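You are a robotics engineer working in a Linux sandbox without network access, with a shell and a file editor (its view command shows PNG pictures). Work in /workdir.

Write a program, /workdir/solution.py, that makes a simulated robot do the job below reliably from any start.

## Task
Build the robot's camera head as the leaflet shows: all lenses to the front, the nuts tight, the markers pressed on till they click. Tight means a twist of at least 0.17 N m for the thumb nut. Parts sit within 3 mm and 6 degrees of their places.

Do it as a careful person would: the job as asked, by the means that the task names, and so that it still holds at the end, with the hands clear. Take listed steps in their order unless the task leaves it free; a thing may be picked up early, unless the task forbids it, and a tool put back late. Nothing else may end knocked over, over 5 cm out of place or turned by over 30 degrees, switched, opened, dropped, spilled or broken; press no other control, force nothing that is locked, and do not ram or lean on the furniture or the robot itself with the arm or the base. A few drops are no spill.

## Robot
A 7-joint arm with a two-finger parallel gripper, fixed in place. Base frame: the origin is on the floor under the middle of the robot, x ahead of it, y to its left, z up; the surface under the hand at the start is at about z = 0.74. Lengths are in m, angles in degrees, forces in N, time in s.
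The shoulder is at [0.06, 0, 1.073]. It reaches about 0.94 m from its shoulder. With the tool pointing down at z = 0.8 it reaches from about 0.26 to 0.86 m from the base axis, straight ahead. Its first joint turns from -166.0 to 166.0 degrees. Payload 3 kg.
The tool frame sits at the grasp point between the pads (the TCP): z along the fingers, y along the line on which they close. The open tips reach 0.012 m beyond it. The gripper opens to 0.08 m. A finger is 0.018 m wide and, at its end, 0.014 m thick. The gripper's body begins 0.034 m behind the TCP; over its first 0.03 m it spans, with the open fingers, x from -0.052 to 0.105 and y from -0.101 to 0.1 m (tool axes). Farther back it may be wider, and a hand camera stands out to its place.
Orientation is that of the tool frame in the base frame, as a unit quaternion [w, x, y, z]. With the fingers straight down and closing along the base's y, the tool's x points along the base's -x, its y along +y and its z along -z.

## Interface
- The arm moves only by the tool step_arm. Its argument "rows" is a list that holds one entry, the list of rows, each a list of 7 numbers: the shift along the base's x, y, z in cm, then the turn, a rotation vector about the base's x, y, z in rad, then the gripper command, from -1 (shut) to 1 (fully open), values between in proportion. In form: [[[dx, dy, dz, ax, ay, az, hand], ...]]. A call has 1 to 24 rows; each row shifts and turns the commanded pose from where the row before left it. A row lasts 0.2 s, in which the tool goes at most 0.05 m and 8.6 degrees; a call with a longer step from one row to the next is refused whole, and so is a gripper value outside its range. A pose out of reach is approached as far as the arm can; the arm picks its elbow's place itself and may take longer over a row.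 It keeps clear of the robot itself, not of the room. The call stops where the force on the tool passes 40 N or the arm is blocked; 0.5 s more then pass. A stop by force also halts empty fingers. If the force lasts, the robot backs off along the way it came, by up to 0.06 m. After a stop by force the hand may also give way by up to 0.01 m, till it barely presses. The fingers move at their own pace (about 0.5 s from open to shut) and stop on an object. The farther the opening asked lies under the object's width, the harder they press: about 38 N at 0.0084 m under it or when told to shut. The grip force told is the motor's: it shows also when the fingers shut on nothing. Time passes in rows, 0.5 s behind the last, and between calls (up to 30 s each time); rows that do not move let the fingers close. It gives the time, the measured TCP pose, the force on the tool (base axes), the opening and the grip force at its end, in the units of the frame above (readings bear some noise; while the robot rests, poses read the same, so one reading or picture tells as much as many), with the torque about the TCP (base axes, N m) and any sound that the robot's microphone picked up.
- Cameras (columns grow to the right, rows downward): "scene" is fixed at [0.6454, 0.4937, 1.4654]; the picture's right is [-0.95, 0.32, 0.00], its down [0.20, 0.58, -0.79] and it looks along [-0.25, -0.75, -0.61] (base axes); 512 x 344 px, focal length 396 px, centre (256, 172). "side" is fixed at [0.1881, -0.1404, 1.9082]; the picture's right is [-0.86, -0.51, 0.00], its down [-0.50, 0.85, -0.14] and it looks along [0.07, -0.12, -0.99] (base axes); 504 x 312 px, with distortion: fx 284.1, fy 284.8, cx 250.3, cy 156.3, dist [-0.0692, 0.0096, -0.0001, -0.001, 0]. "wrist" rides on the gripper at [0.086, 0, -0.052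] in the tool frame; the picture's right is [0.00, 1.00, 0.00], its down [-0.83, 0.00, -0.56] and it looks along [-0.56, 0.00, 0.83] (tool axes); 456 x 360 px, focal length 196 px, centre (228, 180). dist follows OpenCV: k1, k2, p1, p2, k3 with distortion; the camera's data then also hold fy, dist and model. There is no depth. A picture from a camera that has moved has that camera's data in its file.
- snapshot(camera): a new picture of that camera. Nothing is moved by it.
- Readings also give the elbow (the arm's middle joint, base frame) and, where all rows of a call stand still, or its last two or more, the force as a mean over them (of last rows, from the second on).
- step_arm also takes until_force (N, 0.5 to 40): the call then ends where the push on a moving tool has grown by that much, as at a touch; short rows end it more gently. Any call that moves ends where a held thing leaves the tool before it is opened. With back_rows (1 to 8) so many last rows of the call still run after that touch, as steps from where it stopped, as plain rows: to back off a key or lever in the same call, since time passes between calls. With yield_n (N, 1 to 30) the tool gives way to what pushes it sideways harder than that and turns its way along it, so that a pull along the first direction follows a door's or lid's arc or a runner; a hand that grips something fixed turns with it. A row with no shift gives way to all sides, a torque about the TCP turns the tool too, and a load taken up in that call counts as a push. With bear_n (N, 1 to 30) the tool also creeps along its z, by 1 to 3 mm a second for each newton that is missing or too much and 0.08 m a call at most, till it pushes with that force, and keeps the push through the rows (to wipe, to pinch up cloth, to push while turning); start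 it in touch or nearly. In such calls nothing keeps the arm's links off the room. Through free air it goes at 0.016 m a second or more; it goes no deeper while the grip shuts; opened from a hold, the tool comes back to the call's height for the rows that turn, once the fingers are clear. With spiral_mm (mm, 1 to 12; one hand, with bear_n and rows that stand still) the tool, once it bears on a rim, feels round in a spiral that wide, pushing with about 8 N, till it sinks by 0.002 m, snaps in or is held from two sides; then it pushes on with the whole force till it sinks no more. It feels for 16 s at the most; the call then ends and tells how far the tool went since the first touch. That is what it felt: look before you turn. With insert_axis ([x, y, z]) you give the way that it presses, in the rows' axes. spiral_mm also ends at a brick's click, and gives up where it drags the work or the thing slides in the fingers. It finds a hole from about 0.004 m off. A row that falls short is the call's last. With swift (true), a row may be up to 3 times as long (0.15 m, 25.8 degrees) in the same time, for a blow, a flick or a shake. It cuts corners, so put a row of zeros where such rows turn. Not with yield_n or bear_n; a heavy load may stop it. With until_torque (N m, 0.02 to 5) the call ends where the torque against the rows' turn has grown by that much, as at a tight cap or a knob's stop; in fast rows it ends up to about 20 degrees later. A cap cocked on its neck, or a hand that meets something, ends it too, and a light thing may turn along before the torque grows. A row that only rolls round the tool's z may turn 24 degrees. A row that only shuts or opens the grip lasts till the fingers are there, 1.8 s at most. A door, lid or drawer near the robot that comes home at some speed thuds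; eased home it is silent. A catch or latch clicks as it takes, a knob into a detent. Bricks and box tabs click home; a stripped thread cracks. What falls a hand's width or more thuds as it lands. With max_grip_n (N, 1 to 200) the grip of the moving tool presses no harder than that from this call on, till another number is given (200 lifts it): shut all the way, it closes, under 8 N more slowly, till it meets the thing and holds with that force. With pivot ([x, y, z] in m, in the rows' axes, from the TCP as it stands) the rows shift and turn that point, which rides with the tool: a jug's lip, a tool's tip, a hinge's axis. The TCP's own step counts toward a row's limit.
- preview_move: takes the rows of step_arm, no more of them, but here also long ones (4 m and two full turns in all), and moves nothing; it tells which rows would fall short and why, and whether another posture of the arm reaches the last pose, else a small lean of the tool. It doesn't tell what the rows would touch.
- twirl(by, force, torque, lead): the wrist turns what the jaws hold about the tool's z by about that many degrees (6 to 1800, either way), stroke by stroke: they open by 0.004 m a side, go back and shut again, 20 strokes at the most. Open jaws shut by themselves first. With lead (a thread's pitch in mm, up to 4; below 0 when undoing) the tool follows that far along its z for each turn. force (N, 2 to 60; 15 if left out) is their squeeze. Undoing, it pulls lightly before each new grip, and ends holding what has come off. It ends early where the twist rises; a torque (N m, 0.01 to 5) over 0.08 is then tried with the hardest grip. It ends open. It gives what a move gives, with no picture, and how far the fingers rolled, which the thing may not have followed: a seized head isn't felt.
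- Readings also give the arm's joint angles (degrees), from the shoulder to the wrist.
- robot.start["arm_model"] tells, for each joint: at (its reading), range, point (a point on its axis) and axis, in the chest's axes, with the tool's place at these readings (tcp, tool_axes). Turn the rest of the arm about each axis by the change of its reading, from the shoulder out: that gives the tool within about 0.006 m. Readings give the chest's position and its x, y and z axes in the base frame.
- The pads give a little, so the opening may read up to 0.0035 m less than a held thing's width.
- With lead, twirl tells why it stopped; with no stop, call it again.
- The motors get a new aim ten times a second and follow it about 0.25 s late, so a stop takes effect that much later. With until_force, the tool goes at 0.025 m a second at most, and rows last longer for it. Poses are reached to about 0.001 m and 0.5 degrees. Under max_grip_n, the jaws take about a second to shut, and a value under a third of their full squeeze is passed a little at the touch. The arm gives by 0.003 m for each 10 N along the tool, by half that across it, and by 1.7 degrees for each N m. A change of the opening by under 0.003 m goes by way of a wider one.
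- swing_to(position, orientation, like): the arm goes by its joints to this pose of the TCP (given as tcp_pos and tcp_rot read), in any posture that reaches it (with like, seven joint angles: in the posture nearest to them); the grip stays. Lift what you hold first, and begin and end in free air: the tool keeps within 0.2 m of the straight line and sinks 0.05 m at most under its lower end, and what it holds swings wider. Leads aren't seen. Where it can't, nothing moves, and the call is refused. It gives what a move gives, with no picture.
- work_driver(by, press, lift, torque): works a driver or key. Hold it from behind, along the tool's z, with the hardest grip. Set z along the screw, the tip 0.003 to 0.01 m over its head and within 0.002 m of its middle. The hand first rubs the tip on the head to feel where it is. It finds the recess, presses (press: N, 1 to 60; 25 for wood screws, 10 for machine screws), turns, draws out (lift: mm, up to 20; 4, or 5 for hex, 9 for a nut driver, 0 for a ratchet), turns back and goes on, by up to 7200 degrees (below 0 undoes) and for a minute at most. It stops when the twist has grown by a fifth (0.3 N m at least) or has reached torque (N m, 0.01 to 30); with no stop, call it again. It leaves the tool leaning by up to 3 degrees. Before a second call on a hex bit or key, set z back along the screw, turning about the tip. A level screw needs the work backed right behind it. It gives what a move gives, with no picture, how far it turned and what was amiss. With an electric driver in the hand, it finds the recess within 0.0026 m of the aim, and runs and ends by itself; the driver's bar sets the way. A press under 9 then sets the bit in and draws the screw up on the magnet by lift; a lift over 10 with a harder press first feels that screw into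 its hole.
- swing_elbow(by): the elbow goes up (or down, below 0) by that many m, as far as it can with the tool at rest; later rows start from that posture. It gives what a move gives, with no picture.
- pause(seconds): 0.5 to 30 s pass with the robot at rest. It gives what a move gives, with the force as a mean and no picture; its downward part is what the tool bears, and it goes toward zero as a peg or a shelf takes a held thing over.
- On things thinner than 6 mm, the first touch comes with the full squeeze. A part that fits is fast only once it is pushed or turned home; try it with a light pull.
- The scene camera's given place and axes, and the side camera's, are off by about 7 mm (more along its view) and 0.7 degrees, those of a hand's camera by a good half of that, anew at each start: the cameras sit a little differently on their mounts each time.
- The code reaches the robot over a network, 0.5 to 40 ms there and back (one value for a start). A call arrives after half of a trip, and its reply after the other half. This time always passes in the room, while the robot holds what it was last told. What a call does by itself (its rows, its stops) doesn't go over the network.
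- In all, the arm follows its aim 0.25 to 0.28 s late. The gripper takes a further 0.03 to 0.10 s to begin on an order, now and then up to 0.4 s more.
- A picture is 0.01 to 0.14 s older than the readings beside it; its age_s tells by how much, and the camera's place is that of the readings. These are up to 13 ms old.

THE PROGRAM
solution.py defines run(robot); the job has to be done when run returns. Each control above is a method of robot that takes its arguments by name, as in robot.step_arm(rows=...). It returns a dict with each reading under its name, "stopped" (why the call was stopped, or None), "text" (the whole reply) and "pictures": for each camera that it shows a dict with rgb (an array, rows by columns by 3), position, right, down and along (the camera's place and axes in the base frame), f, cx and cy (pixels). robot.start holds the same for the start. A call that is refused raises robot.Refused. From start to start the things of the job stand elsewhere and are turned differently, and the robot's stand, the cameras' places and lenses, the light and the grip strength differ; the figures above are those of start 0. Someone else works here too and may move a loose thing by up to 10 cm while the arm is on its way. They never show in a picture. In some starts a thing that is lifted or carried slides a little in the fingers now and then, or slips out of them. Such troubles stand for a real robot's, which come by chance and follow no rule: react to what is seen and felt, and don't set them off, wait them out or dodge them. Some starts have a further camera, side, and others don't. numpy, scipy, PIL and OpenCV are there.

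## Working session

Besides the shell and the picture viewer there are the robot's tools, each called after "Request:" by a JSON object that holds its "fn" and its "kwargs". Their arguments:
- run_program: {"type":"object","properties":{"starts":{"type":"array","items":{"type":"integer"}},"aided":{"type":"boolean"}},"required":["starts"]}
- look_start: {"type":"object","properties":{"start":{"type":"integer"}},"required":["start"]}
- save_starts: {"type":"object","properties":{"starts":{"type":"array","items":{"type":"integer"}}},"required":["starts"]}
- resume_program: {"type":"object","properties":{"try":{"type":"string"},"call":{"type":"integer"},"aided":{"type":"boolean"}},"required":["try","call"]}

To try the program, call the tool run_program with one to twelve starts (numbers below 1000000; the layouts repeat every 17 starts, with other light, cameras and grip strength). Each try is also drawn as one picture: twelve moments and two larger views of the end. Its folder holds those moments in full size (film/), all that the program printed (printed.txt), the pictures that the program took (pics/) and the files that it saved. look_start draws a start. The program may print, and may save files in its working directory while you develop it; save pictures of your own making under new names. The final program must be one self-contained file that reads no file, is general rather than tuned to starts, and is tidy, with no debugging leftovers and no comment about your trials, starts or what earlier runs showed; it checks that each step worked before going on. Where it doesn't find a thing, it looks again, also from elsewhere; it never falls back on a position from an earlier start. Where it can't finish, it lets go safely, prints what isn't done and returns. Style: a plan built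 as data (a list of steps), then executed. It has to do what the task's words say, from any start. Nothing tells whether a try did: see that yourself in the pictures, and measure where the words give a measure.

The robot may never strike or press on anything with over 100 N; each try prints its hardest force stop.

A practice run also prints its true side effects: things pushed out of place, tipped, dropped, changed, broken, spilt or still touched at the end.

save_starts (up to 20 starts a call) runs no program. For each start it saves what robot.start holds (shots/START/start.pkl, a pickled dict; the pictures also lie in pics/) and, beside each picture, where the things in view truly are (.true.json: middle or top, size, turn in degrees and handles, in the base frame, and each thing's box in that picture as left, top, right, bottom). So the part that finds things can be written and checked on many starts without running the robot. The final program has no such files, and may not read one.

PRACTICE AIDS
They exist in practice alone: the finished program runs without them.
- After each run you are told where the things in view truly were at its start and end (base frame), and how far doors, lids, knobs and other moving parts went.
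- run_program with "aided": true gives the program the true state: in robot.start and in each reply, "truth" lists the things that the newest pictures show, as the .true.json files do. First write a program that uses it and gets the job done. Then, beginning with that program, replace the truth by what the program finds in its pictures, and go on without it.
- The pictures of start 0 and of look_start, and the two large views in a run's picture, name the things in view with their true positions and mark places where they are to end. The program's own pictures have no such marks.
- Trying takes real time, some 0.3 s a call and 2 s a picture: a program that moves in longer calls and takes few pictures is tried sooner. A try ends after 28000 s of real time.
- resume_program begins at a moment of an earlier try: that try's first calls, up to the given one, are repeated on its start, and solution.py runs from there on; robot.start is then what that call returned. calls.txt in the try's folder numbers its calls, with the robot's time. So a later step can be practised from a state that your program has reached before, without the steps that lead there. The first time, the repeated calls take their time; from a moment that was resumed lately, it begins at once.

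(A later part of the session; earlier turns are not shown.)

Request:
{"fn": "run_program", "kwargs": {"starts": [170,172,173,174,175,176,177,178,179,180,181,182]}}

```text
start 170: the program ran to its end; ended at 1599 s after 614 calls; force stops 0; side effects: none; picture: runs/043_start170/film.png
truly, at the start (base frame, m): head base middle [0.41, -0.297, 0.793], turned -135.0 degrees; blue camera middle [0.52, -0.13, 0.756], turned -45.0 degrees; blue camera middle [0.589, -0.166, 0.756], turned -124.0 degrees; orange camera middle [0.766, -0.184, 0.757], turned -101.0 degrees; circuit board middle [0.48, 0.038, 0.751], turned 162.0 degrees; spacer middle [0.3, -0.264, 0.761], turned -115.0 degrees; spacer middle [0.5, -0.401, 0.761], turned 124.0 degrees; spacer middle [0.543, -0.197, 0.761], turned -118.0 degrees; spacer middle [0.308, -0.21, 0.761], turned 134.0 degrees; top plate middle [0.235, -0.539, 0.768], turned -125.0 degrees; depth sensor middle [0.107, -0.312, 0.753], turned -103.0 degrees; yellow lamp middle [0.238, -0.395, 0.755], turned 144.0 degrees; yellow lamp middle [0.121, -0.664, 0.755], turned 117.0 degrees; thumb nut middle [0.239, -0.209, 0.747], turned 134.0 degrees; thumb nut middle [0.188, -0.443, 0.747], turned -99.0 degrees; thumb nut middle [0.138, -0.498, 0.747], turned -158.0 degrees
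truly, at the end (base frame, m): head base middle [0.409, -0.293, 0.793], turned -131.0 degrees; blue camera middle [0.349, -0.322, 0.802], turned -131.0 degrees; blue camera middle [0.43, -0.228, 0.802], turned -131.0 degrees; orange camera middle [0.395, -0.28, 0.803], turned -131.0 degrees; circuit board middle [0.431, -0.311, 0.797], turned -131.0 degrees; spacer middle [0.315, -0.353, 0.807], turned -95.0 degrees; spacer middle [0.456, -0.191, 0.807], turned 139.0 degrees; spacer middle [0.363, -0.396, 0.807], turned -8.0 degrees; spacer middle [0.504, -0.232, 0.807], turned 179.0 degrees; top plate middle [0.409, -0.293, 0.836], turned -131.0 degrees; depth sensor middle [0.401, -0.285, 0.847], turned -131.0 degrees; yellow lamp middle [0.353, -0.356, 0.849], turned -130.0 degrees; yellow lamp middle [0.463, -0.228, 0.849], turned -130.0 degrees; thumb nut middle [0.363, -0.395, 0.841], turned 116.0 degrees; thumb nut middle [0.456, -0.19, 0.841], turned -27.0 degrees; thumb nut middle [0.314, -0.353, 0.841], turned -163.0 degrees
done: find the base
done: find the parts
done: bring the upper parts in reach
done: left blue camera
done: orange camera
done: right blue camera
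done: circuit board
done: front left spacer
setback at back left spacer: the fingers have shut on nothing
done: back left spacer
done: front right spacer
done: back right spacer
done: keep the upper parts in reach
done: check the lower deck
done: top plate
done: front left thumb nut
done: tighten the front left thumb nut
done: back left thumb nut
done: tighten the back left thumb nut
done: front right thumb nut
done: tighten the front right thumb nut
done: back right thumb nut
done: tighten the back right thumb nut
done: left short marker
done: press the left short marker home
done: right short marker
done: press the right short marker home
done: left long marker
done: press the left long marker home
done: right long marker
done: press the right long marker home
done: depth sensor
done: left lamp
done: right lamp
done: check the upper deck
done: take the hand away

start 172: the program ran to its end; ended at 1435 s after 531 calls; force stops 0; side effects: none; picture: runs/043_start172/film.png
truly, at the start (base frame, m): head base middle [0.442, 0.537, 0.793], turned -32.0 degrees; blue camera middle [0.328, 0.69, 0.756], turned -50.0 degrees; blue camera middle [0.269, 0.754, 0.756], turned -79.0 degrees; orange camera middle [0.212, 0.841, 0.757], turned -20.0 degrees; circuit board middle [0.031, 0.765, 0.751], turned 87.0 degrees; spacer middle [0.129, 0.455, 0.761], turned 87.0 degrees; spacer middle [0.285, 0.505, 0.761], turned -62.0 degrees; spacer middle [0.179, 0.428, 0.761], turned 51.0 degrees; spacer middle [0.063, 0.585, 0.761], turned -20.0 degrees; top plate middle [0.644, 0.332, 0.768], turned -56.0 degrees; depth sensor middle [0.327, 0.391, 0.753], turned -173.0 degrees; yellow lamp middle [0.578, 0.058, 0.755], turned -28.0 degrees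; yellow lamp middle [0.423, 0.313, 0.755], turned -66.0 degrees; thumb nut middle [0.353, 0.306, 0.747], turned -100.0 degrees; thumb nut middle [0.507, 0.304, 0.747], turned 31.0 degrees; thumb nut middle [0.536, 0.255, 0.747], turned -62.0 degrees
truly, at the end (base frame, m): head base middle [0.441, 0.536, 0.793], turned -33.0 degrees; blue camera middle [0.479, 0.481, 0.802], turned -33.0 degrees; blue camera middle [0.375, 0.548, 0.802], turned -33.0 degrees; orange camera middle [0.43, 0.52, 0.803], turned -33.0 degrees; circuit board middle [0.456, 0.56, 0.797], turned -32.0 degrees; spacer middle [0.515, 0.451, 0.807], turned -49.0 degrees; spacer middle [0.334, 0.567, 0.807], turned 35.0 degrees; top plate middle [0.441, 0.536, 0.836], turned -33.0 degrees; depth sensor middle [0.436, 0.527, 0.847], turned -33.0 degrees; yellow lamp middle [0.51, 0.489, 0.849], turned -33.0 degrees; yellow lamp middle [0.37, 0.58, 0.849], turned -33.0 degrees; thumb nut middle [0.368, 0.622, 0.841], turned -111.0 degrees; thumb nut middle [0.549, 0.505, 0.841], turned -8.0 degrees; thumb nut middle [0.515, 0.451, 0.841], turned -74.0 degrees; thumb nut middle [0.333, 0.568, 0.841], turned 2.0 degrees; tall marker middle [0.405, 0.58, 0.87], turned -78.0 degrees
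done: find the base
done: find the parts
done: bring the upper parts in reach
done: left blue camera
done: orange camera
done: right blue camera
done: circuit board
done: front left spacer
done: back left spacer
done: front right spacer
done: back right spacer
done: keep the upper parts in reach
done: check the lower deck
done: top plate
done: front left thumb nut
done: tighten the front left thumb nut
done: back left thumb nut
done: tighten the back left thumb nut
done: front right thumb nut
done: tighten the front right thumb nut
done: back right thumb nut
done: tighten the back right thumb nut
done: left short marker
done: press the left short marker home
done: right short marker
done: press the right short marker home
done: left long marker
done: press the left long marker home
done: right long marker
done: press the right long marker home
done: depth sensor
done: left lamp
done: right lamp
done: check the upper deck
done: take the hand away

start 173: the program ran to its end; ended at 1454 s after 544 calls; force stops 0; side effects: none; picture: runs/043_start173/film.png
truly, at the start (base frame, m): head base middle [0.481, 0.376, 0.793], turned 37.0 degrees; blue camera middle [0.413, 0.508, 0.756], turned 19.0 degrees; blue camera middle [0.284, 0.615, 0.756], turned -106.0 degrees; orange camera middle [0.42, 0.656, 0.757], turned -71.0 degrees; circuit board middle [0.183, 0.649, 0.751], turned 3.0 degrees; spacer middle [0.293, 0.303, 0.761], turned -148.0 degrees; spacer middle [0.477, 0.579, 0.761], turned -161.0 degrees; spacer middle [0.15, 0.49, 0.761], turned -125.0 degrees; spacer middle [0.476, 0.706, 0.761], turned 79.0 degrees; top plate middle [0.779, 0.227, 0.768], turned -54.0 degrees; depth sensor middle [0.595, 0.261, 0.753], turned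 -34.0 degrees; yellow lamp middle [0.563, 0.059, 0.755], turned 50.0 degrees; yellow lamp middle [0.763, 0.106, 0.755], turned -23.0 degrees; thumb nut middle [0.459, 0.159, 0.747], turned -25.0 degrees; thumb nut middle [0.523, 0.13, 0.747], turned -13.0 degrees; thumb nut middle [0.534, 0.21, 0.747], turned -80.0 degrees
truly, at the end (base frame, m): head base middle [0.479, 0.374, 0.793], turned 38.0 degrees; blue camera middle [0.447, 0.314, 0.802], turned 39.0 degrees; blue camera middle [0.544, 0.391, 0.802], turned 38.0 degrees; orange camera middle [0.492, 0.359, 0.803], turned 37.0 degrees; circuit board middle [0.462, 0.396, 0.797], turned 38.0 degrees; spacer middle [0.414, 0.282, 0.807], turned -140.0 degrees; spacer middle [0.583, 0.415, 0.807], turned -153.0 degrees; spacer middle [0.375, 0.333, 0.807], turned -177.0 degrees; spacer middle [0.545, 0.467, 0.807], turned 149.0 degrees; top plate middle [0.479, 0.374, 0.836], turned 38.0 degrees; depth sensor middle [0.486, 0.365, 0.847], turned 38.0 degrees; yellow lamp middle [0.414, 0.321, 0.849], turned 38.0 degrees; yellow lamp middle [0.546, 0.424, 0.849], turned 38.0 degrees; thumb nut middle [0.545, 0.466, 0.841], turned -27.0 degrees; thumb nut middle [0.414, 0.282, 0.841], turned -9.0 degrees; thumb nut middle [0.584, 0.416, 0.841], turned -56.0 degrees
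done: find the base
done: find the parts
done: bring the upper parts in reach
done: left blue camera
done: orange camera
done: right blue camera
done: circuit board
done: front left spacer
done: back left spacer
done: front right spacer
done: back right spacer
done: keep the upper parts in reach
done: check the lower deck
done: top plate
done: front left thumb nut
done: tighten the front left thumb nut
done: back left thumb nut
done: tighten the back left thumb nut
done: front right thumb nut
done: tighten the front right thumb nut
done: back right thumb nut
done: tighten the back right thumb nut
done: left short marker
done: press the left short marker home
done: right short marker
done: press the right short marker home
done: left long marker
done: press the left long marker home
done: right long marker
done: press the right long marker home
done: depth sensor
done: left lamp
done: right lamp
done: check the upper deck
done: take the hand away

start 174: the program ran to its end; ended at 1682 s after 639 calls; force stops 1, the hardest at 40 N; side effects: none; picture: runs/043_start174/film.png
truly, at the start (base frame, m): head base middle [0.487, 0.016, 0.793], turned 177.0 degrees; blue camera middle [0.604, 0.165, 0.756], turned -66.0 degrees; blue camera middle [0.621, 0.334, 0.756], turned 117.0 degrees; orange camera middle [0.564, 0.44, 0.757], turned -78.0 degrees; circuit board middle [0.516, 0.315, 0.751], turned -86.0 degrees; spacer middle [0.334, 0.17, 0.761], turned 148.0 degrees; spacer middle [0.72, 0.363, 0.761], turned -147.0 degrees; spacer middle [0.451, 0.125, 0.761], turned -158.0 degrees; spacer middle [0.4, 0.535, 0.761], turned 53.0 degrees; top plate middle [0.584, -0.246, 0.768], turned -84.0 degrees; depth sensor middle [0.312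, 0.005, 0.753], turned 78.0 degrees; yellow lamp middle [0.342, -0.126, 0.755], turned 114.0 degrees; yellow lamp middle [0.422, -0.294, 0.755], turned 168.0 degrees; thumb nut middle [0.407, -0.095, 0.747], turned -92.0 degrees; thumb nut middle [0.468, -0.152, 0.747], turned -58.0 degrees; thumb nut middle [0.339, -0.173, 0.747], turned -74.0 degrees
truly, at the end (base frame, m): head base middle [0.487, 0.016, 0.793], turned 176.0 degrees; blue camera middle [0.427, 0.046, 0.802], turned 176.0 degrees; blue camera middle [0.55, 0.039, 0.802], turned 176.0 degrees; orange camera middle [0.488, 0.035, 0.803], turned 176.0 degrees; circuit board middle [0.485, -0.012, 0.797], turned -4.0 degrees; spacer middle [0.592, -0.022, 0.807], turned 109.0 degrees; spacer middle [0.596, 0.04, 0.807], turned -180.0 degrees; spacer middle [0.377, -0.01, 0.807], turned -41.0 degrees; spacer middle [0.381, 0.054, 0.807], turned -16.0 degrees; top plate middle [0.486, 0.015, 0.836], turned 176.0 degrees; depth sensor middle [0.486, 0.026, 0.847], turned 176.0 degrees; yellow lamp middle [0.403, 0.022, 0.849], turned 176.0 degrees; yellow lamp middle [0.571, 0.012, 0.849], turned 178.0 degrees; thumb nut middle [0.381, 0.055, 0.841], turned -97.0 degrees; thumb nut middle [0.592, -0.023, 0.841], turned -26.0 degrees; thumb nut middle [0.377, -0.009, 0.841], turned -98.0 degrees
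done: find the base
done: find the parts
done: bring the upper parts in reach
done: left blue camera
done: orange camera
done: right blue camera
done: circuit board
done: front left spacer
done: back left spacer
done: front right spacer
done: back right spacer
done: keep the upper parts in reach
done: check the lower deck
done: top plate
done: front left thumb nut
done: tighten the front left thumb nut
done: back left thumb nut
done: tighten the back left thumb nut
done: front right thumb nut
done: tighten the front right thumb nut
done: back right thumb nut
done: tighten the back right thumb nut
done: left short marker
done: press the left short marker home
done: right short marker
done: press the right short marker home
done: left long marker
done: press the left long marker home
done: right long marker
done: press the right long marker home
setback at depth sensor: the depth sensor is not where it was
done: depth sensor
done: left lamp
done: right lamp
done: check the upper deck
done: take the hand away

start 175: the program ran to its end; ended at 1485 s after 550 calls; force stops 0; side effects: none; picture: runs/043_start175/film.png
truly, at the start (base frame, m): head base middle [0.541, 0.379, 0.793], turned -46.0 degrees; blue camera middle [0.375, 0.506, 0.756], turned -58.0 degrees; blue camera middle [0.482, 0.577, 0.756], turned -94.0 degrees; orange camera middle [0.281, 0.545, 0.757], turned -10.0 degrees; circuit board middle [0.275, 0.713, 0.751], turned 49.0 degrees; spacer middle [0.176, 0.426, 0.761], turned 74.0 degrees; spacer middle [0.318, 0.588, 0.761], turned 44.0 degrees; spacer middle [0.567, 0.509, 0.761], turned -85.0 degrees; spacer middle [0.476, 0.24, 0.761], turned -140.0 degrees; top plate middle [0.818, 0.179, 0.768], turned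 -39.0 degrees; depth sensor middle [0.803, -0.023, 0.753], turned 141.0 degrees; yellow lamp middle [0.497, 0.153, 0.755], turned -64.0 degrees; yellow lamp middle [0.557, 0.185, 0.755], turned -11.0 degrees; thumb nut middle [0.527, 0.222, 0.747], turned -22.0 degrees; thumb nut middle [0.654, 0.174, 0.747], turned -12.0 degrees; thumb nut middle [0.642, 0.067, 0.747], turned -10.0 degrees
truly, at the end (base frame, m): head base middle [0.538, 0.379, 0.793], turned -45.0 degrees; blue camera middle [0.475, 0.404, 0.802], turned -45.0 degrees; blue camera middle [0.562, 0.317, 0.802], turned -46.0 degrees; orange camera middle [0.524, 0.365, 0.803], turned -45.0 degrees; spacer middle [0.485, 0.478, 0.807], turned 44.0 degrees; spacer middle [0.591, 0.28, 0.807], turned 8.0 degrees; spacer middle [0.637, 0.325, 0.807], turned -82.0 degrees; spacer middle [0.439, 0.433, 0.807], turned -123.0 degrees; top plate middle [0.538, 0.38, 0.836], turned -45.0 degrees; depth sensor middle [0.531, 0.372, 0.847], turned -45.0 degrees; yellow lamp middle [0.478, 0.439, 0.849], turned -46.0 degrees; yellow lamp middle [0.596, 0.319, 0.849], turned -45.0 degrees; thumb nut middle [0.637, 0.325, 0.841], turned -91.0 degrees; thumb nut middle [0.439, 0.433, 0.841], turned -45.0 degrees; thumb nut middle [0.591, 0.28, 0.841], turned -19.0 degrees; thumb nut middle [0.485, 0.478, 0.841], turned -6.0 degrees
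done: find the base
done: find the parts
done: bring the upper parts in reach
done: left blue camera
done: orange camera
done: right blue camera
done: circuit board
done: front left spacer
done: back left spacer
done: front right spacer
done: back right spacer
done: keep the upper parts in reach
done: check the lower deck
done: top plate
done: front left thumb nut
done: tighten the front left thumb nut
done: back left thumb nut
done: tighten the back left thumb nut
done: front right thumb nut
done: tighten the front right thumb nut
done: back right thumb nut
done: tighten the back right thumb nut
done: left short marker
done: press the left short marker home
done: right short marker
done: press the right short marker home
done: left long marker
done: press the left long marker home
done: right long marker
done: press the right long marker home
done: depth sensor
done: left lamp
done: right lamp
done: check the upper deck
done: take the hand away

start 176: the program ran to its end; ended at 1545 s after 578 calls; force stops 0; side effects: none; picture: runs/043_start176/film.png
truly, at the start (base frame, m): head base middle [0.601, 0.408, 0.793], turned -128.0 degrees; blue camera middle [0.546, 0.595, 0.756], turned 120.0 degrees; blue camera middle [0.519, 0.494, 0.756], turned -43.0 degrees; orange camera middle [0.478, 0.731, 0.757], turned -69.0 degrees; circuit board middle [0.214, 0.57, 0.751], turned -124.0 degrees; spacer middle [0.287, 0.531, 0.761], turned -89.0 degrees; spacer middle [0.367, 0.711, 0.761], turned -32.0 degrees; spacer middle [0.4, 0.663, 0.761], turned 100.0 degrees; spacer middle [0.373, 0.515, 0.761], turned -130.0 degrees; top plate middle [0.861, 0.205, 0.768], turned -49.0 degrees; depth sensor middle [0.459, 0.244, 0.753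], turned -44.0 degrees; yellow lamp middle [0.72, -0.047, 0.755], turned -165.0 degrees; yellow lamp middle [0.761, 0.372, 0.755], turned 163.0 degrees; thumb nut middle [0.645, 0.22, 0.747], turned 61.0 degrees; thumb nut middle [0.563, 0.153, 0.747], turned 66.0 degrees; thumb nut middle [0.727, 0.104, 0.747], turned -32.0 degrees
truly, at the end (base frame, m): head base middle [0.6, 0.408, 0.793], turned -128.0 degrees; blue camera middle [0.541, 0.376, 0.802], turned -128.0 degrees; blue camera middle [0.617, 0.474, 0.802], turned -128.0 degrees; orange camera middle [0.584, 0.42, 0.803], turned -129.0 degrees; circuit board middle [0.622, 0.391, 0.797], turned -129.0 degrees; spacer middle [0.559, 0.303, 0.807], turned -119.0 degrees; spacer middle [0.508, 0.343, 0.807], turned -56.0 degrees; spacer middle [0.693, 0.473, 0.807], turned 75.0 degrees; spacer middle [0.642, 0.512, 0.807], turned -156.0 degrees; top plate middle [0.6, 0.408, 0.836], turned -128.0 degrees; depth sensor middle [0.592, 0.415, 0.847], turned -128.0 degrees; yellow lamp middle [0.652, 0.475, 0.849], turned -129.0 degrees; yellow lamp middle [0.546, 0.343, 0.849], turned -129.0 degrees; thumb nut middle [0.558, 0.303, 0.841], turned 39.0 degrees; thumb nut middle [0.642, 0.512, 0.841], turned 66.0 degrees; thumb nut middle [0.508, 0.343, 0.841], turned -76.0 degrees
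done: find the base
done: find the parts
done: bring the upper parts in reach
done: left blue camera
done: orange camera
done: right blue camera
done: circuit board
done: front left spacer
done: back left spacer
done: front right spacer
done: back right spacer
done: keep the upper parts in reach
done: check the lower deck
done: top plate
done: front left thumb nut
done: tighten the front left thumb nut
done: back left thumb nut
done: tighten the back left thumb nut
done: front right thumb nut
done: tighten the front right thumb nut
done: back right thumb nut
done: tighten the back right thumb nut
done: left short marker
done: press the left short marker home
done: right short marker
done: press the right short marker home
done: left long marker
done: press the left long marker home
done: right long marker
done: press the right long marker home
setback at depth sensor: the depth sensor is not where it was
done: depth sensor
done: left lamp
done: right lamp
done: check the upper deck
done: take the hand away

start 177: the program ran to its end; ended at 1504 s after 554 calls; force stops 0; side effects: none; picture: runs/043_start177/film.png
truly, at the start (base frame, m): head base middle [0.501, 0.398, 0.793], turned 149.0 degrees; blue camera middle [0.413, 0.588, 0.756], turned -43.0 degrees; blue camera middle [0.372, 0.621, 0.756], turned -37.0 degrees; orange camera middle [0.324, 0.682, 0.757], turned 68.0 degrees; circuit board middle [0.261, 0.769, 0.751], turned -5.0 degrees; spacer middle [0.422, 0.687, 0.761], turned -48.0 degrees; spacer middle [0.303, 0.485, 0.769], turned 172.0 degrees; spacer middle [0.22, 0.388, 0.761], turned -67.0 degrees; spacer middle [0.213, 0.664, 0.761], turned 43.0 degrees; top plate middle [0.742, 0.198, 0.768], turned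 -58.0 degrees; depth sensor middle [0.34, 0.248, 0.753], turned 125.0 degrees; yellow lamp middle [0.487, 0.209, 0.755], turned -18.0 degrees; yellow lamp middle [0.571, 0.149, 0.755], turned -97.0 degrees; thumb nut middle [0.535, 0.192, 0.747], turned -60.0 degrees; thumb nut middle [0.474, 0.151, 0.747], turned -21.0 degrees; thumb nut middle [0.555, 0.022, 0.747], turned -63.0 degrees
truly, at the end (base frame, m): head base middle [0.5, 0.397, 0.793], turned 150.0 degrees; blue camera middle [0.461, 0.451, 0.802], turned 150.0 degrees; blue camera middle [0.567, 0.389, 0.802], turned 150.0 degrees; orange camera middle [0.51, 0.414, 0.803], turned 149.0 degrees; circuit board middle [0.486, 0.373, 0.797], turned -30.0 degrees; spacer middle [0.577, 0.314, 0.807], turned -81.0 degrees; spacer middle [0.391, 0.423, 0.807], turned -173.0 degrees; spacer middle [0.424, 0.479, 0.807], turned -83.0 degrees; spacer middle [0.61, 0.369, 0.807], turned 29.0 degrees; top plate middle [0.5, 0.396, 0.836], turned 150.0 degrees; depth sensor middle [0.506, 0.405, 0.847], turned 150.0 degrees; yellow lamp middle [0.573, 0.354, 0.849], turned 148.0 degrees; yellow lamp middle [0.428, 0.44, 0.849], turned 150.0 degrees; thumb nut middle [0.391, 0.424, 0.841], turned -145.0 degrees; thumb nut middle [0.577, 0.314, 0.841], turned -30.0 degrees; thumb nut middle [0.61, 0.37, 0.841], turned -73.0 degrees
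done: find the base
done: find the parts
done: bring the upper parts in reach
done: left blue camera
done: orange camera
done: right blue camera
done: circuit board
done: front left spacer
done: back left spacer
done: front right spacer
done: back right spacer
done: keep the upper parts in reach
done: check the lower deck
done: top plate
done: front left thumb nut
done: tighten the front left thumb nut
done: back left thumb nut
done: tighten the back left thumb nut
done: front right thumb nut
done: tighten the front right thumb nut
done: back right thumb nut
done: tighten the back right thumb nut
done: left short marker
done: press the left short marker home
done: right short marker
done: press the right short marker home
done: left long marker
done: press the left long marker home
done: right long marker
done: press the right long marker home
done: depth sensor
done: left lamp
done: right lamp
done: check the upper deck
done: take the hand away

start 178: the program ran to its end; ended at 2673 s after 1079 calls; force stops 0; side effects: none; picture: runs/043_start178/film.png
truly, at the start (base frame, m): head base middle [0.435, 0.415, 0.793], turned -42.0 degrees; blue camera middle [0.342, 0.604, 0.756], turned -47.0 degrees; blue camera middle [0.393, 0.722, 0.756], turned -34.0 degrees; orange camera middle [0.245, 0.749, 0.757], turned 152.0 degrees; circuit board middle [0.27, 0.566, 0.751], turned -69.0 degrees; spacer middle [0.427, 0.604, 0.761], turned 115.0 degrees; spacer middle [0.235, 0.36, 0.761], turned 103.0 degrees; spacer middle [0.244, 0.309, 0.761], turned 39.0 degrees; spacer middle [0.103, 0.6, 0.761], turned -177.0 degrees; top plate middle [0.665, 0.258, 0.768], turned -45.0 degrees; depth sensor middle [0.568, 0.243, 0.753],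 turned -47.0 degrees; yellow lamp middle [0.322, 0.325, 0.755], turned 154.0 degrees; yellow lamp middle [0.637, 0.175, 0.755], turned -50.0 degrees; thumb nut middle [0.368, 0.219, 0.747], turned 137.0 degrees; thumb nut middle [0.492, 0.149, 0.747], turned 74.0 degrees; thumb nut middle [0.512, 0.236, 0.747], turned -63.0 degrees
truly, at the end (base frame, m): head base middle [0.434, 0.415, 0.793], turned -41.0 degrees; blue camera middle [0.369, 0.435, 0.802], turned -42.0 degrees; blue camera middle [0.462, 0.353, 0.802], turned -41.0 degrees; orange camera middle [0.421, 0.4, 0.803], turned -41.0 degrees; spacer middle [0.331, 0.463, 0.807], turned -49.0 degrees; spacer middle [0.494, 0.319, 0.807], turned 76.0 degrees; spacer middle [0.374, 0.51, 0.807], turned 43.0 degrees; spacer middle [0.536, 0.368, 0.807], turned -78.0 degrees; top plate middle [0.434, 0.415, 0.836], turned -41.0 degrees; depth sensor middle [0.427, 0.408, 0.847], turned -41.0 degrees; yellow lamp middle [0.496, 0.358, 0.849], turned -42.0 degrees; yellow lamp middle [0.369, 0.47, 0.849], turned -42.0 degrees; thumb nut middle [0.494, 0.319, 0.841], turned -10.0 degrees; thumb nut middle [0.374, 0.51, 0.841], turned -161.0 degrees; thumb nut middle [0.536, 0.367, 0.841], turned -83.0 degrees; thumb nut middle [0.332, 0.462, 0.841], turned 2.0 degrees
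done: find the base
done: find the parts
done: bring the upper parts in reach
setback at left blue camera: the fingers have shut on nothing
done: left blue camera
setback at orange camera: the fingers have shut on nothing
done: orange camera
done: right blue camera
done: circuit board
done: front left spacer
done: back left spacer
done: front right spacer
setback at back right spacer: the fingers have shut on nothing
done: back right spacer
done: keep the upper parts in reach
done: check the lower deck
done: top plate
done: front left thumb nut
done: tighten the front left thumb nut
setback at back left thumb nut: the fingers have shut on nothing
done: back left thumb nut
done: tighten the back left thumb nut
setback at front right thumb nut: the fingers have shut on nothing
setback at front right thumb nut: the fingers have shut on nothing
done: front right thumb nut
done: tighten the front right thumb nut
done: back right thumb nut
done: tighten the back right thumb nut
done: left short marker
done: press the left short marker home
done: right short marker
done: press the right short marker home
done: left long marker
done: press the left long marker home
done: right long marker
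done: press the right long marker home
done: depth sensor
done: left lamp
done: right lamp
done: check the upper deck
done: take the hand away

start 179: the program ran to its end; ended at 1951 s after 752 calls; force stops 0; side effects: none; picture: runs/043_start179/film.png
truly, at the start (base frame, m): head base middle [0.091, 0.548, 0.793], turned -179.0 degrees; blue camera middle [-0.064, 0.531, 0.756], turned 179.0 degrees; blue camera middle [-0.083, 0.643, 0.756], turned -4.0 degrees; orange camera middle [-0.209, 0.53, 0.757], turned -16.0 degrees; circuit board middle [0.184, 0.36, 0.751], turned -75.0 degrees; spacer middle [-0.339, 0.582, 0.761], turned -143.0 degrees; spacer middle [-0.264, 0.427, 0.761], turned 23.0 degrees; spacer middle [-0.293, 0.292, 0.761], turned -167.0 degrees; spacer middle [0.078, 0.313, 0.761], turned 160.0 degrees; top plate middle [0.457, 0.539, 0.768], turned -6.0 degrees; depth sensor middle [0.32, 0.303, 0.753], turned 164.0 degrees; yellow lamp middle [0.325, 0.751, 0.755], turned 150.0 degrees; yellow lamp middle [0.452, 0.293, 0.755], turned 168.0 degrees; thumb nut middle [0.255, 0.445, 0.747], turned 71.0 degrees; thumb nut middle [0.374, 0.441, 0.747], turned -31.0 degrees; thumb nut middle [0.447, 0.447, 0.747], turned -145.0 degrees
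truly, at the end (base frame, m): head base middle [0.091, 0.548, 0.793], turned -179.0 degrees; blue camera middle [0.029, 0.573, 0.802], turned -178.0 degrees; blue camera middle [0.152, 0.576, 0.802], turned -178.0 degrees; orange camera middle [0.091, 0.567, 0.803], turned -179.0 degrees; circuit board middle [0.092, 0.519, 0.797], turned -179.0 degrees; spacer middle [0.2, 0.519, 0.807], turned -172.0 degrees; spacer middle [-0.017, 0.513, 0.807], turned 135.0 degrees; top plate middle [0.091, 0.548, 0.836], turned -178.0 degrees; depth sensor middle [0.091, 0.559, 0.847], turned -178.0 degrees; yellow lamp middle [0.007, 0.547, 0.849], turned -179.0 degrees; yellow lamp middle [0.174, 0.551, 0.849], turned -178.0 degrees; thumb nut middle [-0.016, 0.513, 0.841], turned 38.0 degrees; thumb nut middle [-0.017, 0.577, 0.841], turned -26.0 degrees; thumb nut middle [0.2, 0.518, 0.841], turned -159.0 degrees; thumb nut middle [0.199, 0.582, 0.841], turned 60.0 degrees; tall marker middle [0.073, 0.529, 0.87], turned -43.0 degrees
done: find the base
done: find the parts
done: bring the upper parts in reach
done: left blue camera
done: orange camera
done: right blue camera
done: circuit board
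done: front left spacer
setback at back left spacer: the fingers have shut on nothing
done: back left spacer
done: front right spacer
done: back right spacer
done: keep the upper parts in reach
done: check the lower deck
done: top plate
done: front left thumb nut
done: tighten the front left thumb nut
setback at back left thumb nut: the fingers have shut on nothing
done: back left thumb nut
done: tighten the back left thumb nut
done: front right thumb nut
done: tighten the front right thumb nut
done: back right thumb nut
done: tighten the back right thumb nut
done: left short marker
done: press the left short marker home
done: right short marker
done: press the right short marker home
done: left long marker
done: press the left long marker home
done: right long marker
done: press the right long marker home
setback at depth sensor: the fingers have shut on nothing
done: depth sensor
done: left lamp
done: right lamp
done: check the upper deck
done: take the hand away

start 180: the program ran to its end; ended at 1554 s after 598 calls; force stops 0; side effects: none; picture: runs/043_start180/film.png
truly, at the start (base frame, m): head base middle [0.316, 0.42, 0.793], turned 29.0 degrees; blue camera middle [0.267, 0.647, 0.756], turned -25.0 degrees; blue camera middle [0.195, 0.691, 0.756], turned 18.0 degrees; orange camera middle [0.285, 0.77, 0.757], turned 46.0 degrees; circuit board middle [0.037, 0.729, 0.751], turned -55.0 degrees; spacer middle [0.169, 0.784, 0.761], turned -118.0 degrees; spacer middle [-0.015, 0.555, 0.761], turned -140.0 degrees; spacer middle [0.213, 0.267, 0.761], turned 171.0 degrees; spacer middle [0.223, 0.593, 0.761], turned 53.0 degrees; top plate middle [0.551, 0.251, 0.768], turned -22.0 degrees; depth sensor middle [0.35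, 0.136, 0.753], turned -5.0 degrees; yellow lamp middle [0.601, 0.041, 0.755], turned -145.0 degrees; yellow lamp middle [0.519, 0.01, 0.755], turned -63.0 degrees; thumb nut middle [0.274, 0.206, 0.747], turned -66.0 degrees; thumb nut middle [0.359, 0.24, 0.747], turned -47.0 degrees; thumb nut middle [0.441, 0.166, 0.747], turned -51.0 degrees
truly, at the end (base frame, m): head base middle [0.315, 0.42, 0.793], turned 28.0 degrees; blue camera middle [0.383, 0.425, 0.802], turned 28.0 degrees; blue camera middle [0.274, 0.367, 0.802], turned 29.0 degrees; orange camera middle [0.324, 0.402, 0.803], turned 28.0 degrees; circuit board middle [0.302, 0.444, 0.797], turned -152.0 degrees; spacer middle [0.205, 0.397, 0.807], turned -128.0 degrees; spacer middle [0.395, 0.498, 0.807], turned 172.0 degrees; spacer middle [0.426, 0.442, 0.807], turned 140.0 degrees; spacer middle [0.236, 0.34, 0.807], turned 21.0 degrees; top plate middle [0.315, 0.42, 0.836], turned 28.0 degrees; depth sensor middle [0.32, 0.41, 0.847], turned 28.0 degrees; yellow lamp middle [0.242, 0.379, 0.849], turned 28.0 degrees; yellow lamp middle [0.39, 0.459, 0.849], turned 28.0 degrees; thumb nut middle [0.235, 0.34, 0.841], turned -76.0 degrees; thumb nut middle [0.426, 0.443, 0.841], turned -41.0 degrees; thumb nut middle [0.395, 0.499, 0.841], turned -47.0 degrees
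done: find the base
done: find the parts
done: bring the upper parts in reach
done: left blue camera
done: orange camera
done: right blue camera
done: circuit board
done: front left spacer
done: back left spacer
done: front right spacer
done: back right spacer
done: keep the upper parts in reach
done: check the lower deck
done: top plate
done: front left thumb nut
done: tighten the front left thumb nut
done: back left thumb nut
done: tighten the back left thumb nut
done: front right thumb nut
done: tighten the front right thumb nut
done: back right thumb nut
done: tighten the back right thumb nut
done: left short marker
done: press the left short marker home
done: right short marker
done: press the right short marker home
done: left long marker
done: press the left long marker home
done: right long marker
done: press the right long marker home
done: depth sensor
done: left lamp
done: right lamp
done: check the upper deck
done: take the hand away

start 181: the program ran to its end; ended at 1477 s after 568 calls; force stops 0; side effects: none; picture: runs/043_start181/film.png
truly, at the start (base frame, m): head base middle [0.403, 0.445, 0.793], turned -45.0 degrees; blue camera middle [0.333, 0.621, 0.756], turned -58.0 degrees; blue camera middle [0.292, 0.682, 0.756], turned -34.0 degrees; orange camera middle [0.186, 0.74, 0.757], turned -28.0 degrees; circuit board middle [0.235, 0.37, 0.751], turned 17.0 degrees; spacer middle [0.221, 0.661, 0.761], turned -152.0 degrees; spacer middle [0.102, 0.448, 0.761], turned -62.0 degrees; spacer middle [0.344, 0.313, 0.761], turned 77.0 degrees; spacer middle [0.52, 0.537, 0.761], turned 45.0 degrees; top plate middle [0.629, 0.301, 0.768], turned -40.0 degrees; depth sensor middle [0.391, 0.204, 0.753], turned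 137.0 degrees; yellow lamp middle [0.619, 0.068, 0.755], turned -20.0 degrees; yellow lamp middle [0.528, 0.21, 0.755], turned 176.0 degrees; thumb nut middle [0.38, 0.293, 0.747], turned -42.0 degrees; thumb nut middle [0.459, 0.25, 0.747], turned 118.0 degrees; thumb nut middle [0.443, 0.088, 0.747], turned -40.0 degrees
truly, at the end (base frame, m): head base middle [0.401, 0.445, 0.793], turned -46.0 degrees; blue camera middle [0.425, 0.382, 0.802], turned -46.0 degrees; blue camera middle [0.339, 0.47, 0.802], turned -46.0 degrees; orange camera middle [0.386, 0.431, 0.803], turned -46.0 degrees; circuit board middle [0.421, 0.464, 0.797], turned -46.0 degrees; spacer middle [0.304, 0.5, 0.807], turned -168.0 degrees; spacer middle [0.349, 0.544, 0.807], turned -97.0 degrees; spacer middle [0.499, 0.389, 0.807], turned 75.0 degrees; spacer middle [0.453, 0.344, 0.807], turned 44.0 degrees; top plate middle [0.401, 0.445, 0.836], turned -46.0 degrees; depth sensor middle [0.393, 0.438, 0.847], turned -46.0 degrees; yellow lamp middle [0.459, 0.384, 0.849], turned -46.0 degrees; yellow lamp middle [0.342, 0.504, 0.849], turned -45.0 degrees; thumb nut middle [0.499, 0.39, 0.841], turned -94.0 degrees; thumb nut middle [0.349, 0.544, 0.841], turned 123.0 degrees; thumb nut middle [0.303, 0.5, 0.841], turned -32.0 degrees
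done: find the base
done: find the parts
done: bring the upper parts in reach
done: left blue camera
done: orange camera
done: right blue camera
done: circuit board
done: front left spacer
done: back left spacer
done: front right spacer
done: back right spacer
done: keep the upper parts in reach
done: check the lower deck
done: top plate
done: front left thumb nut
done: tighten the front left thumb nut
done: back left thumb nut
done: tighten the back left thumb nut
done: front right thumb nut
done: tighten the front right thumb nut
done: back right thumb nut
done: tighten the back right thumb nut
done: left short marker
done: press the left short marker home
done: right short marker
done: press the right short marker home
done: left long marker
done: press the left long marker home
done: right long marker
done: press the right long marker home
done: depth sensor
done: left lamp
done: right lamp
done: check the upper deck
done: take the hand away

start 182: the program ran to its end; ended at 1518 s after 593 calls; force stops 0; side effects: none; picture: runs/043_start182/film.png
truly, at the start (base frame, m): head base middle [0.403, 0.445, 0.793], turned -45.0 degrees; blue camera middle [0.24, 0.57, 0.756], turned -72.0 degrees; blue camera middle [0.292, 0.716, 0.756], turned -77.0 degrees; orange camera middle [0.107, 0.661, 0.757], turned -12.0 degrees; circuit board middle [0.29, 0.291, 0.751], turned 163.0 degrees; spacer middle [0.333, 0.354, 0.761], turned -98.0 degrees; spacer middle [0.092, 0.725, 0.761], turned -162.0 degrees; spacer middle [0.243, 0.683, 0.761], turned -16.0 degrees; spacer middle [0.139, 0.569, 0.761], turned 66.0 degrees; top plate middle [0.648, 0.262, 0.768], turned -44.0 degrees; depth sensor middle [0.376, 0.198, 0.753],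 turned -40.0 degrees; yellow lamp middle [0.525, 0.528, 0.755], turned -56.0 degrees; yellow lamp middle [0.691, 0.371, 0.755], turned -55.0 degrees; thumb nut middle [0.502, 0.227, 0.747], turned -134.0 degrees; thumb nut middle [0.451, 0.145, 0.747], turned -59.0 degrees; thumb nut middle [0.502, 0.294, 0.747], turned -45.0 degrees
truly, at the end (base frame, m): head base middle [0.398, 0.448, 0.793], turned -42.0 degrees; blue camera middle [0.335, 0.47, 0.802], turned -42.0 degrees; blue camera middle [0.427, 0.387, 0.802], turned -42.0 degrees; orange camera middle [0.385, 0.433, 0.803], turned -42.0 degrees; circuit board middle [0.417, 0.468, 0.797], turned 138.0 degrees; spacer middle [0.5, 0.399, 0.807], turned -65.0 degrees; spacer middle [0.34, 0.545, 0.807], turned 172.0 degrees; spacer middle [0.297, 0.497, 0.807], turned -29.0 degrees; spacer middle [0.457, 0.352, 0.807], turned 38.0 degrees; top plate middle [0.399, 0.448, 0.836], turned -42.0 degrees; depth sensor middle [0.393, 0.44, 0.847], turned -42.0 degrees; yellow lamp middle [0.46, 0.392, 0.849], turned -42.0 degrees; yellow lamp middle [0.337, 0.504, 0.849], turned -42.0 degrees; thumb nut middle [0.297, 0.497, 0.841], turned -73.0 degrees; thumb nut middle [0.457, 0.352, 0.841], turned -90.0 degrees; thumb nut middle [0.5, 0.399, 0.841], turned -134.0 degrees
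done: find the base
done: find the parts
done: bring the upper parts in reach
done: left blue camera
done: orange camera
done: right blue camera
done: circuit board
done: front left spacer
done: back left spacer
done: front right spacer
done: back right spacer
done: keep the upper parts in reach
done: check the lower deck
done: top plate
done: front left thumb nut
done: tighten the front left thumb nut
done: back left thumb nut
done: tighten the back left thumb nut
done: front right thumb nut
done: tighten the front right thumb nut
done: back right thumb nut
done: tighten the back right thumb nut
done: left short marker
done: press the left short marker home
done: right short marker
done: press the right short marker home
done: left long marker
done: press the left long marker home
done: right long marker
done: press the right long marker home
done: depth sensor
done: left lamp
done: right lamp
done: check the upper deck
done: take the hand away
```

```bash
cd /workdir && cmp solution.py runs/043_start182/solution.py && echo same; python dev/ends.py 043; sed -n '/^def board_solids/,/^$/p' src/b_parts.py; grep -n -A4 "^BOARD" src/b_parts.py; grep -v -E "s (step_arm|snapshot|swing_to|twirl)$" runs/043_start174/calls.txt | head; grep -c "shut on nothing" runs/043_start*/printed.txt; grep -h "^setback" runs/043_start*/printed.txt | wc -l
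```

```text
same
def board_solids():
    chips = [box((x - 6.7, x + 6.7), (-6.7, 6.7), (3, 6), "dark") for x in (-29.4, 29.4)]
    holes = [hole(3, x, 0, 3, "table") for x in (-47, 47)]
    heat_sink = sheet(rectangle(16, 11), (3, 22), "metal")
    return [box((-54.8, 54.8), (-12.7, 12.7), (0, 3), "green")] + heat_sink + chips + holes

174:BOARD = Kind("circuit board", board_solids(), [
175-    Grip((0, 0, 16), "x", 32, deep(6, 8), 0), Grip((0, 0, 16), "y", 22, deep(4, 6, 8), 1),
176-    Grip((0, 0, 18.5), "x", 32, deep(8) + PAD_CORNERS, 4), Grip((0, 0, 11), "z", 22, deep(8), 4)], period=180)
177-SPACER = Kind("spacer", spacer_solids(), [
178-    Grip((0, 0, 33), "x", 15, deep(3) + PAD_CORNERS, 0), Grip((0, 0, 21), "x", 15, deep(6, 9), 2),
runs/043_start170/printed.txt:1
runs/043_start172/printed.txt:0
runs/043_start173/printed.txt:0
runs/043_start174/printed.txt:0
runs/043_start175/printed.txt:0
runs/043_start176/printed.txt:0
runs/043_start177/printed.txt:0
runs/043_start178/printed.txt:6
runs/043_start179/printed.txt:3
runs/043_start180/printed.txt:0
runs/043_start181/printed.txt:0
runs/043_start182/printed.txt:0
12
```

View /workdir/v/a.png

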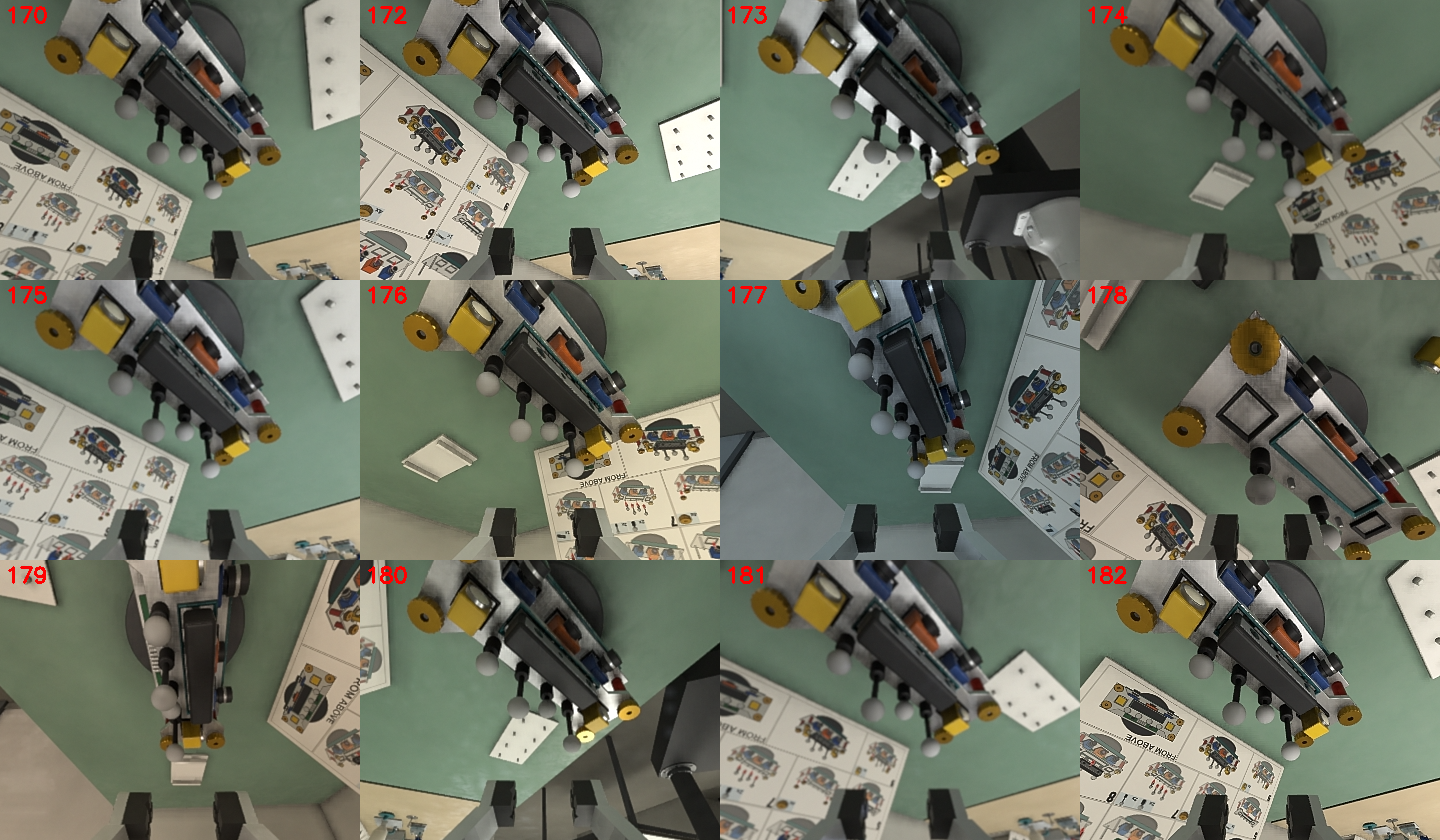

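View /workdir/runs/043_start174/film.png

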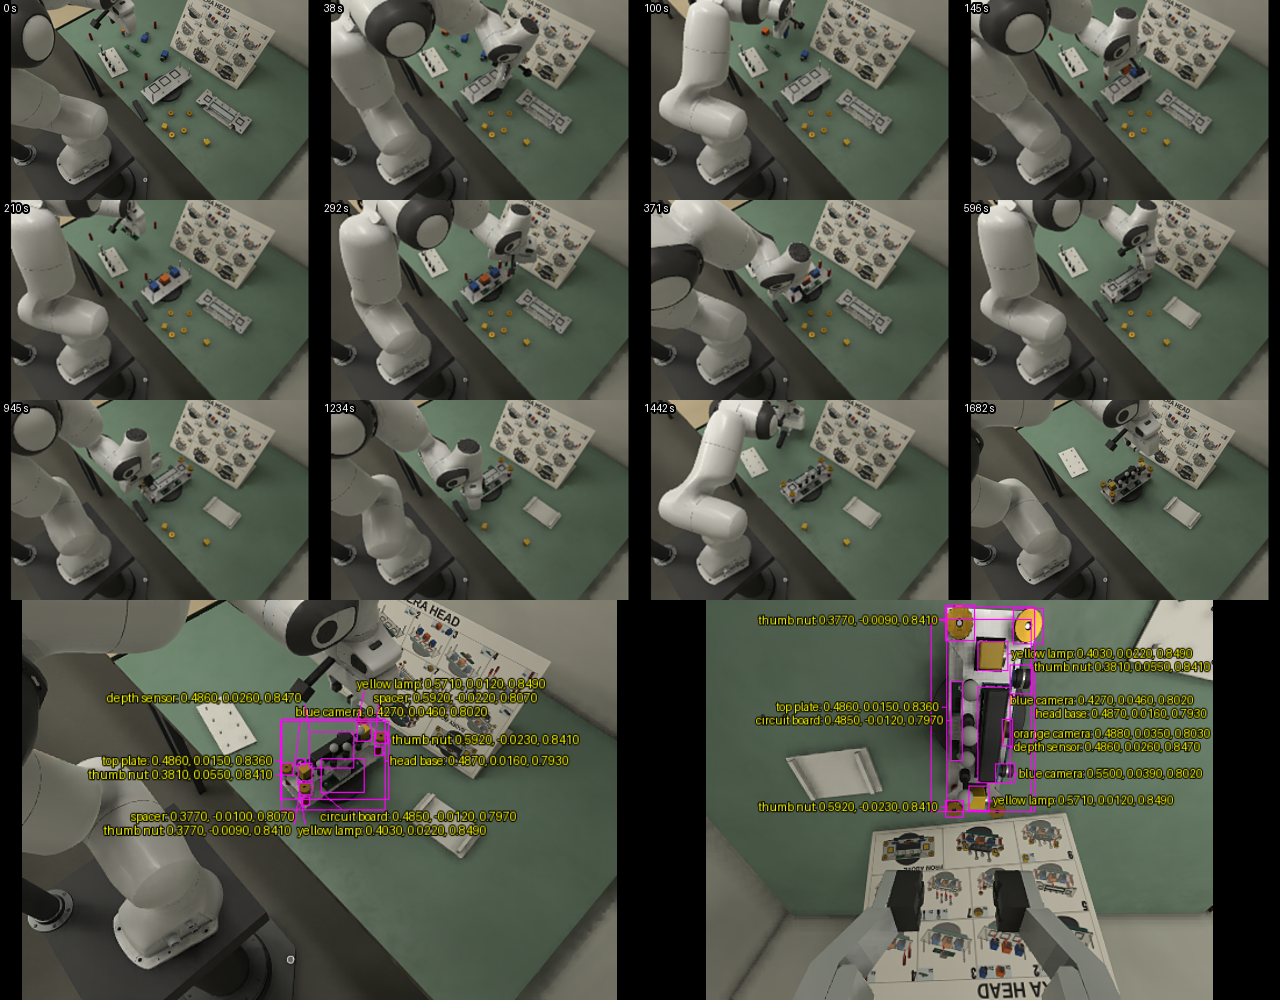

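```bash
cd /workdir && python - <<'E'
import glob,cv2,numpy as np
def pics(s): return sorted(glob.glob(f'runs/043_start{s}/pics/*wrist.png'),key=lambda f:int(f.split('/')[-1].split('_')[0]))
I=[]
for s,k in ((178,-3),(178,-2),(178,-1),(181,-1),(182,-1),(177,-1)):
    f=pics(s)[k]; im=cv2.resize(cv2.imread(f),None,fx=1.3,fy=1.3,interpolation=cv2.INTER_CUBIC); cv2.putText(im,f"{s} {f.split('/')[-1]}",(5,22),0,.7,(0,0,255),2); I.append(im)
cv2.imwrite('v/a.png',np.vstack([np.hstack(I[:3]),np.hstack(I[3:])]))
E
rm -f solution_v10_final.txt; grep -n -i -E "open\(|truth|pickle|imwrite|np\.load|start [0-9]" solution.py
```

```text
(no output)
```

View /workdir/v/a.png

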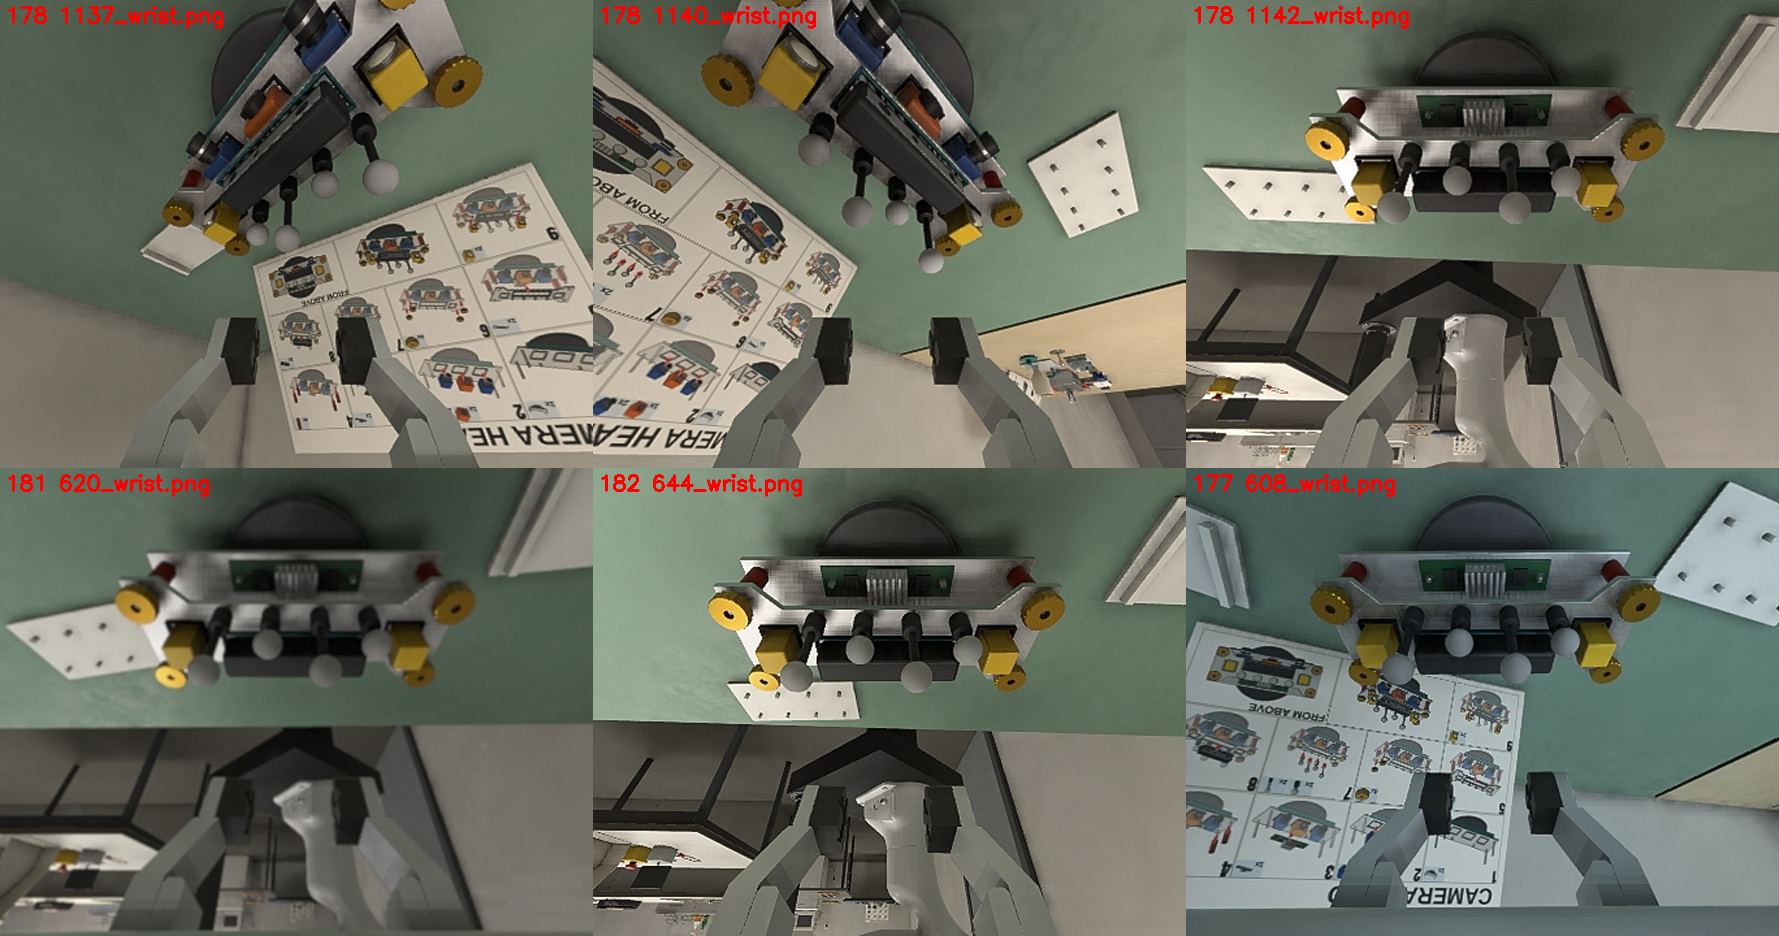

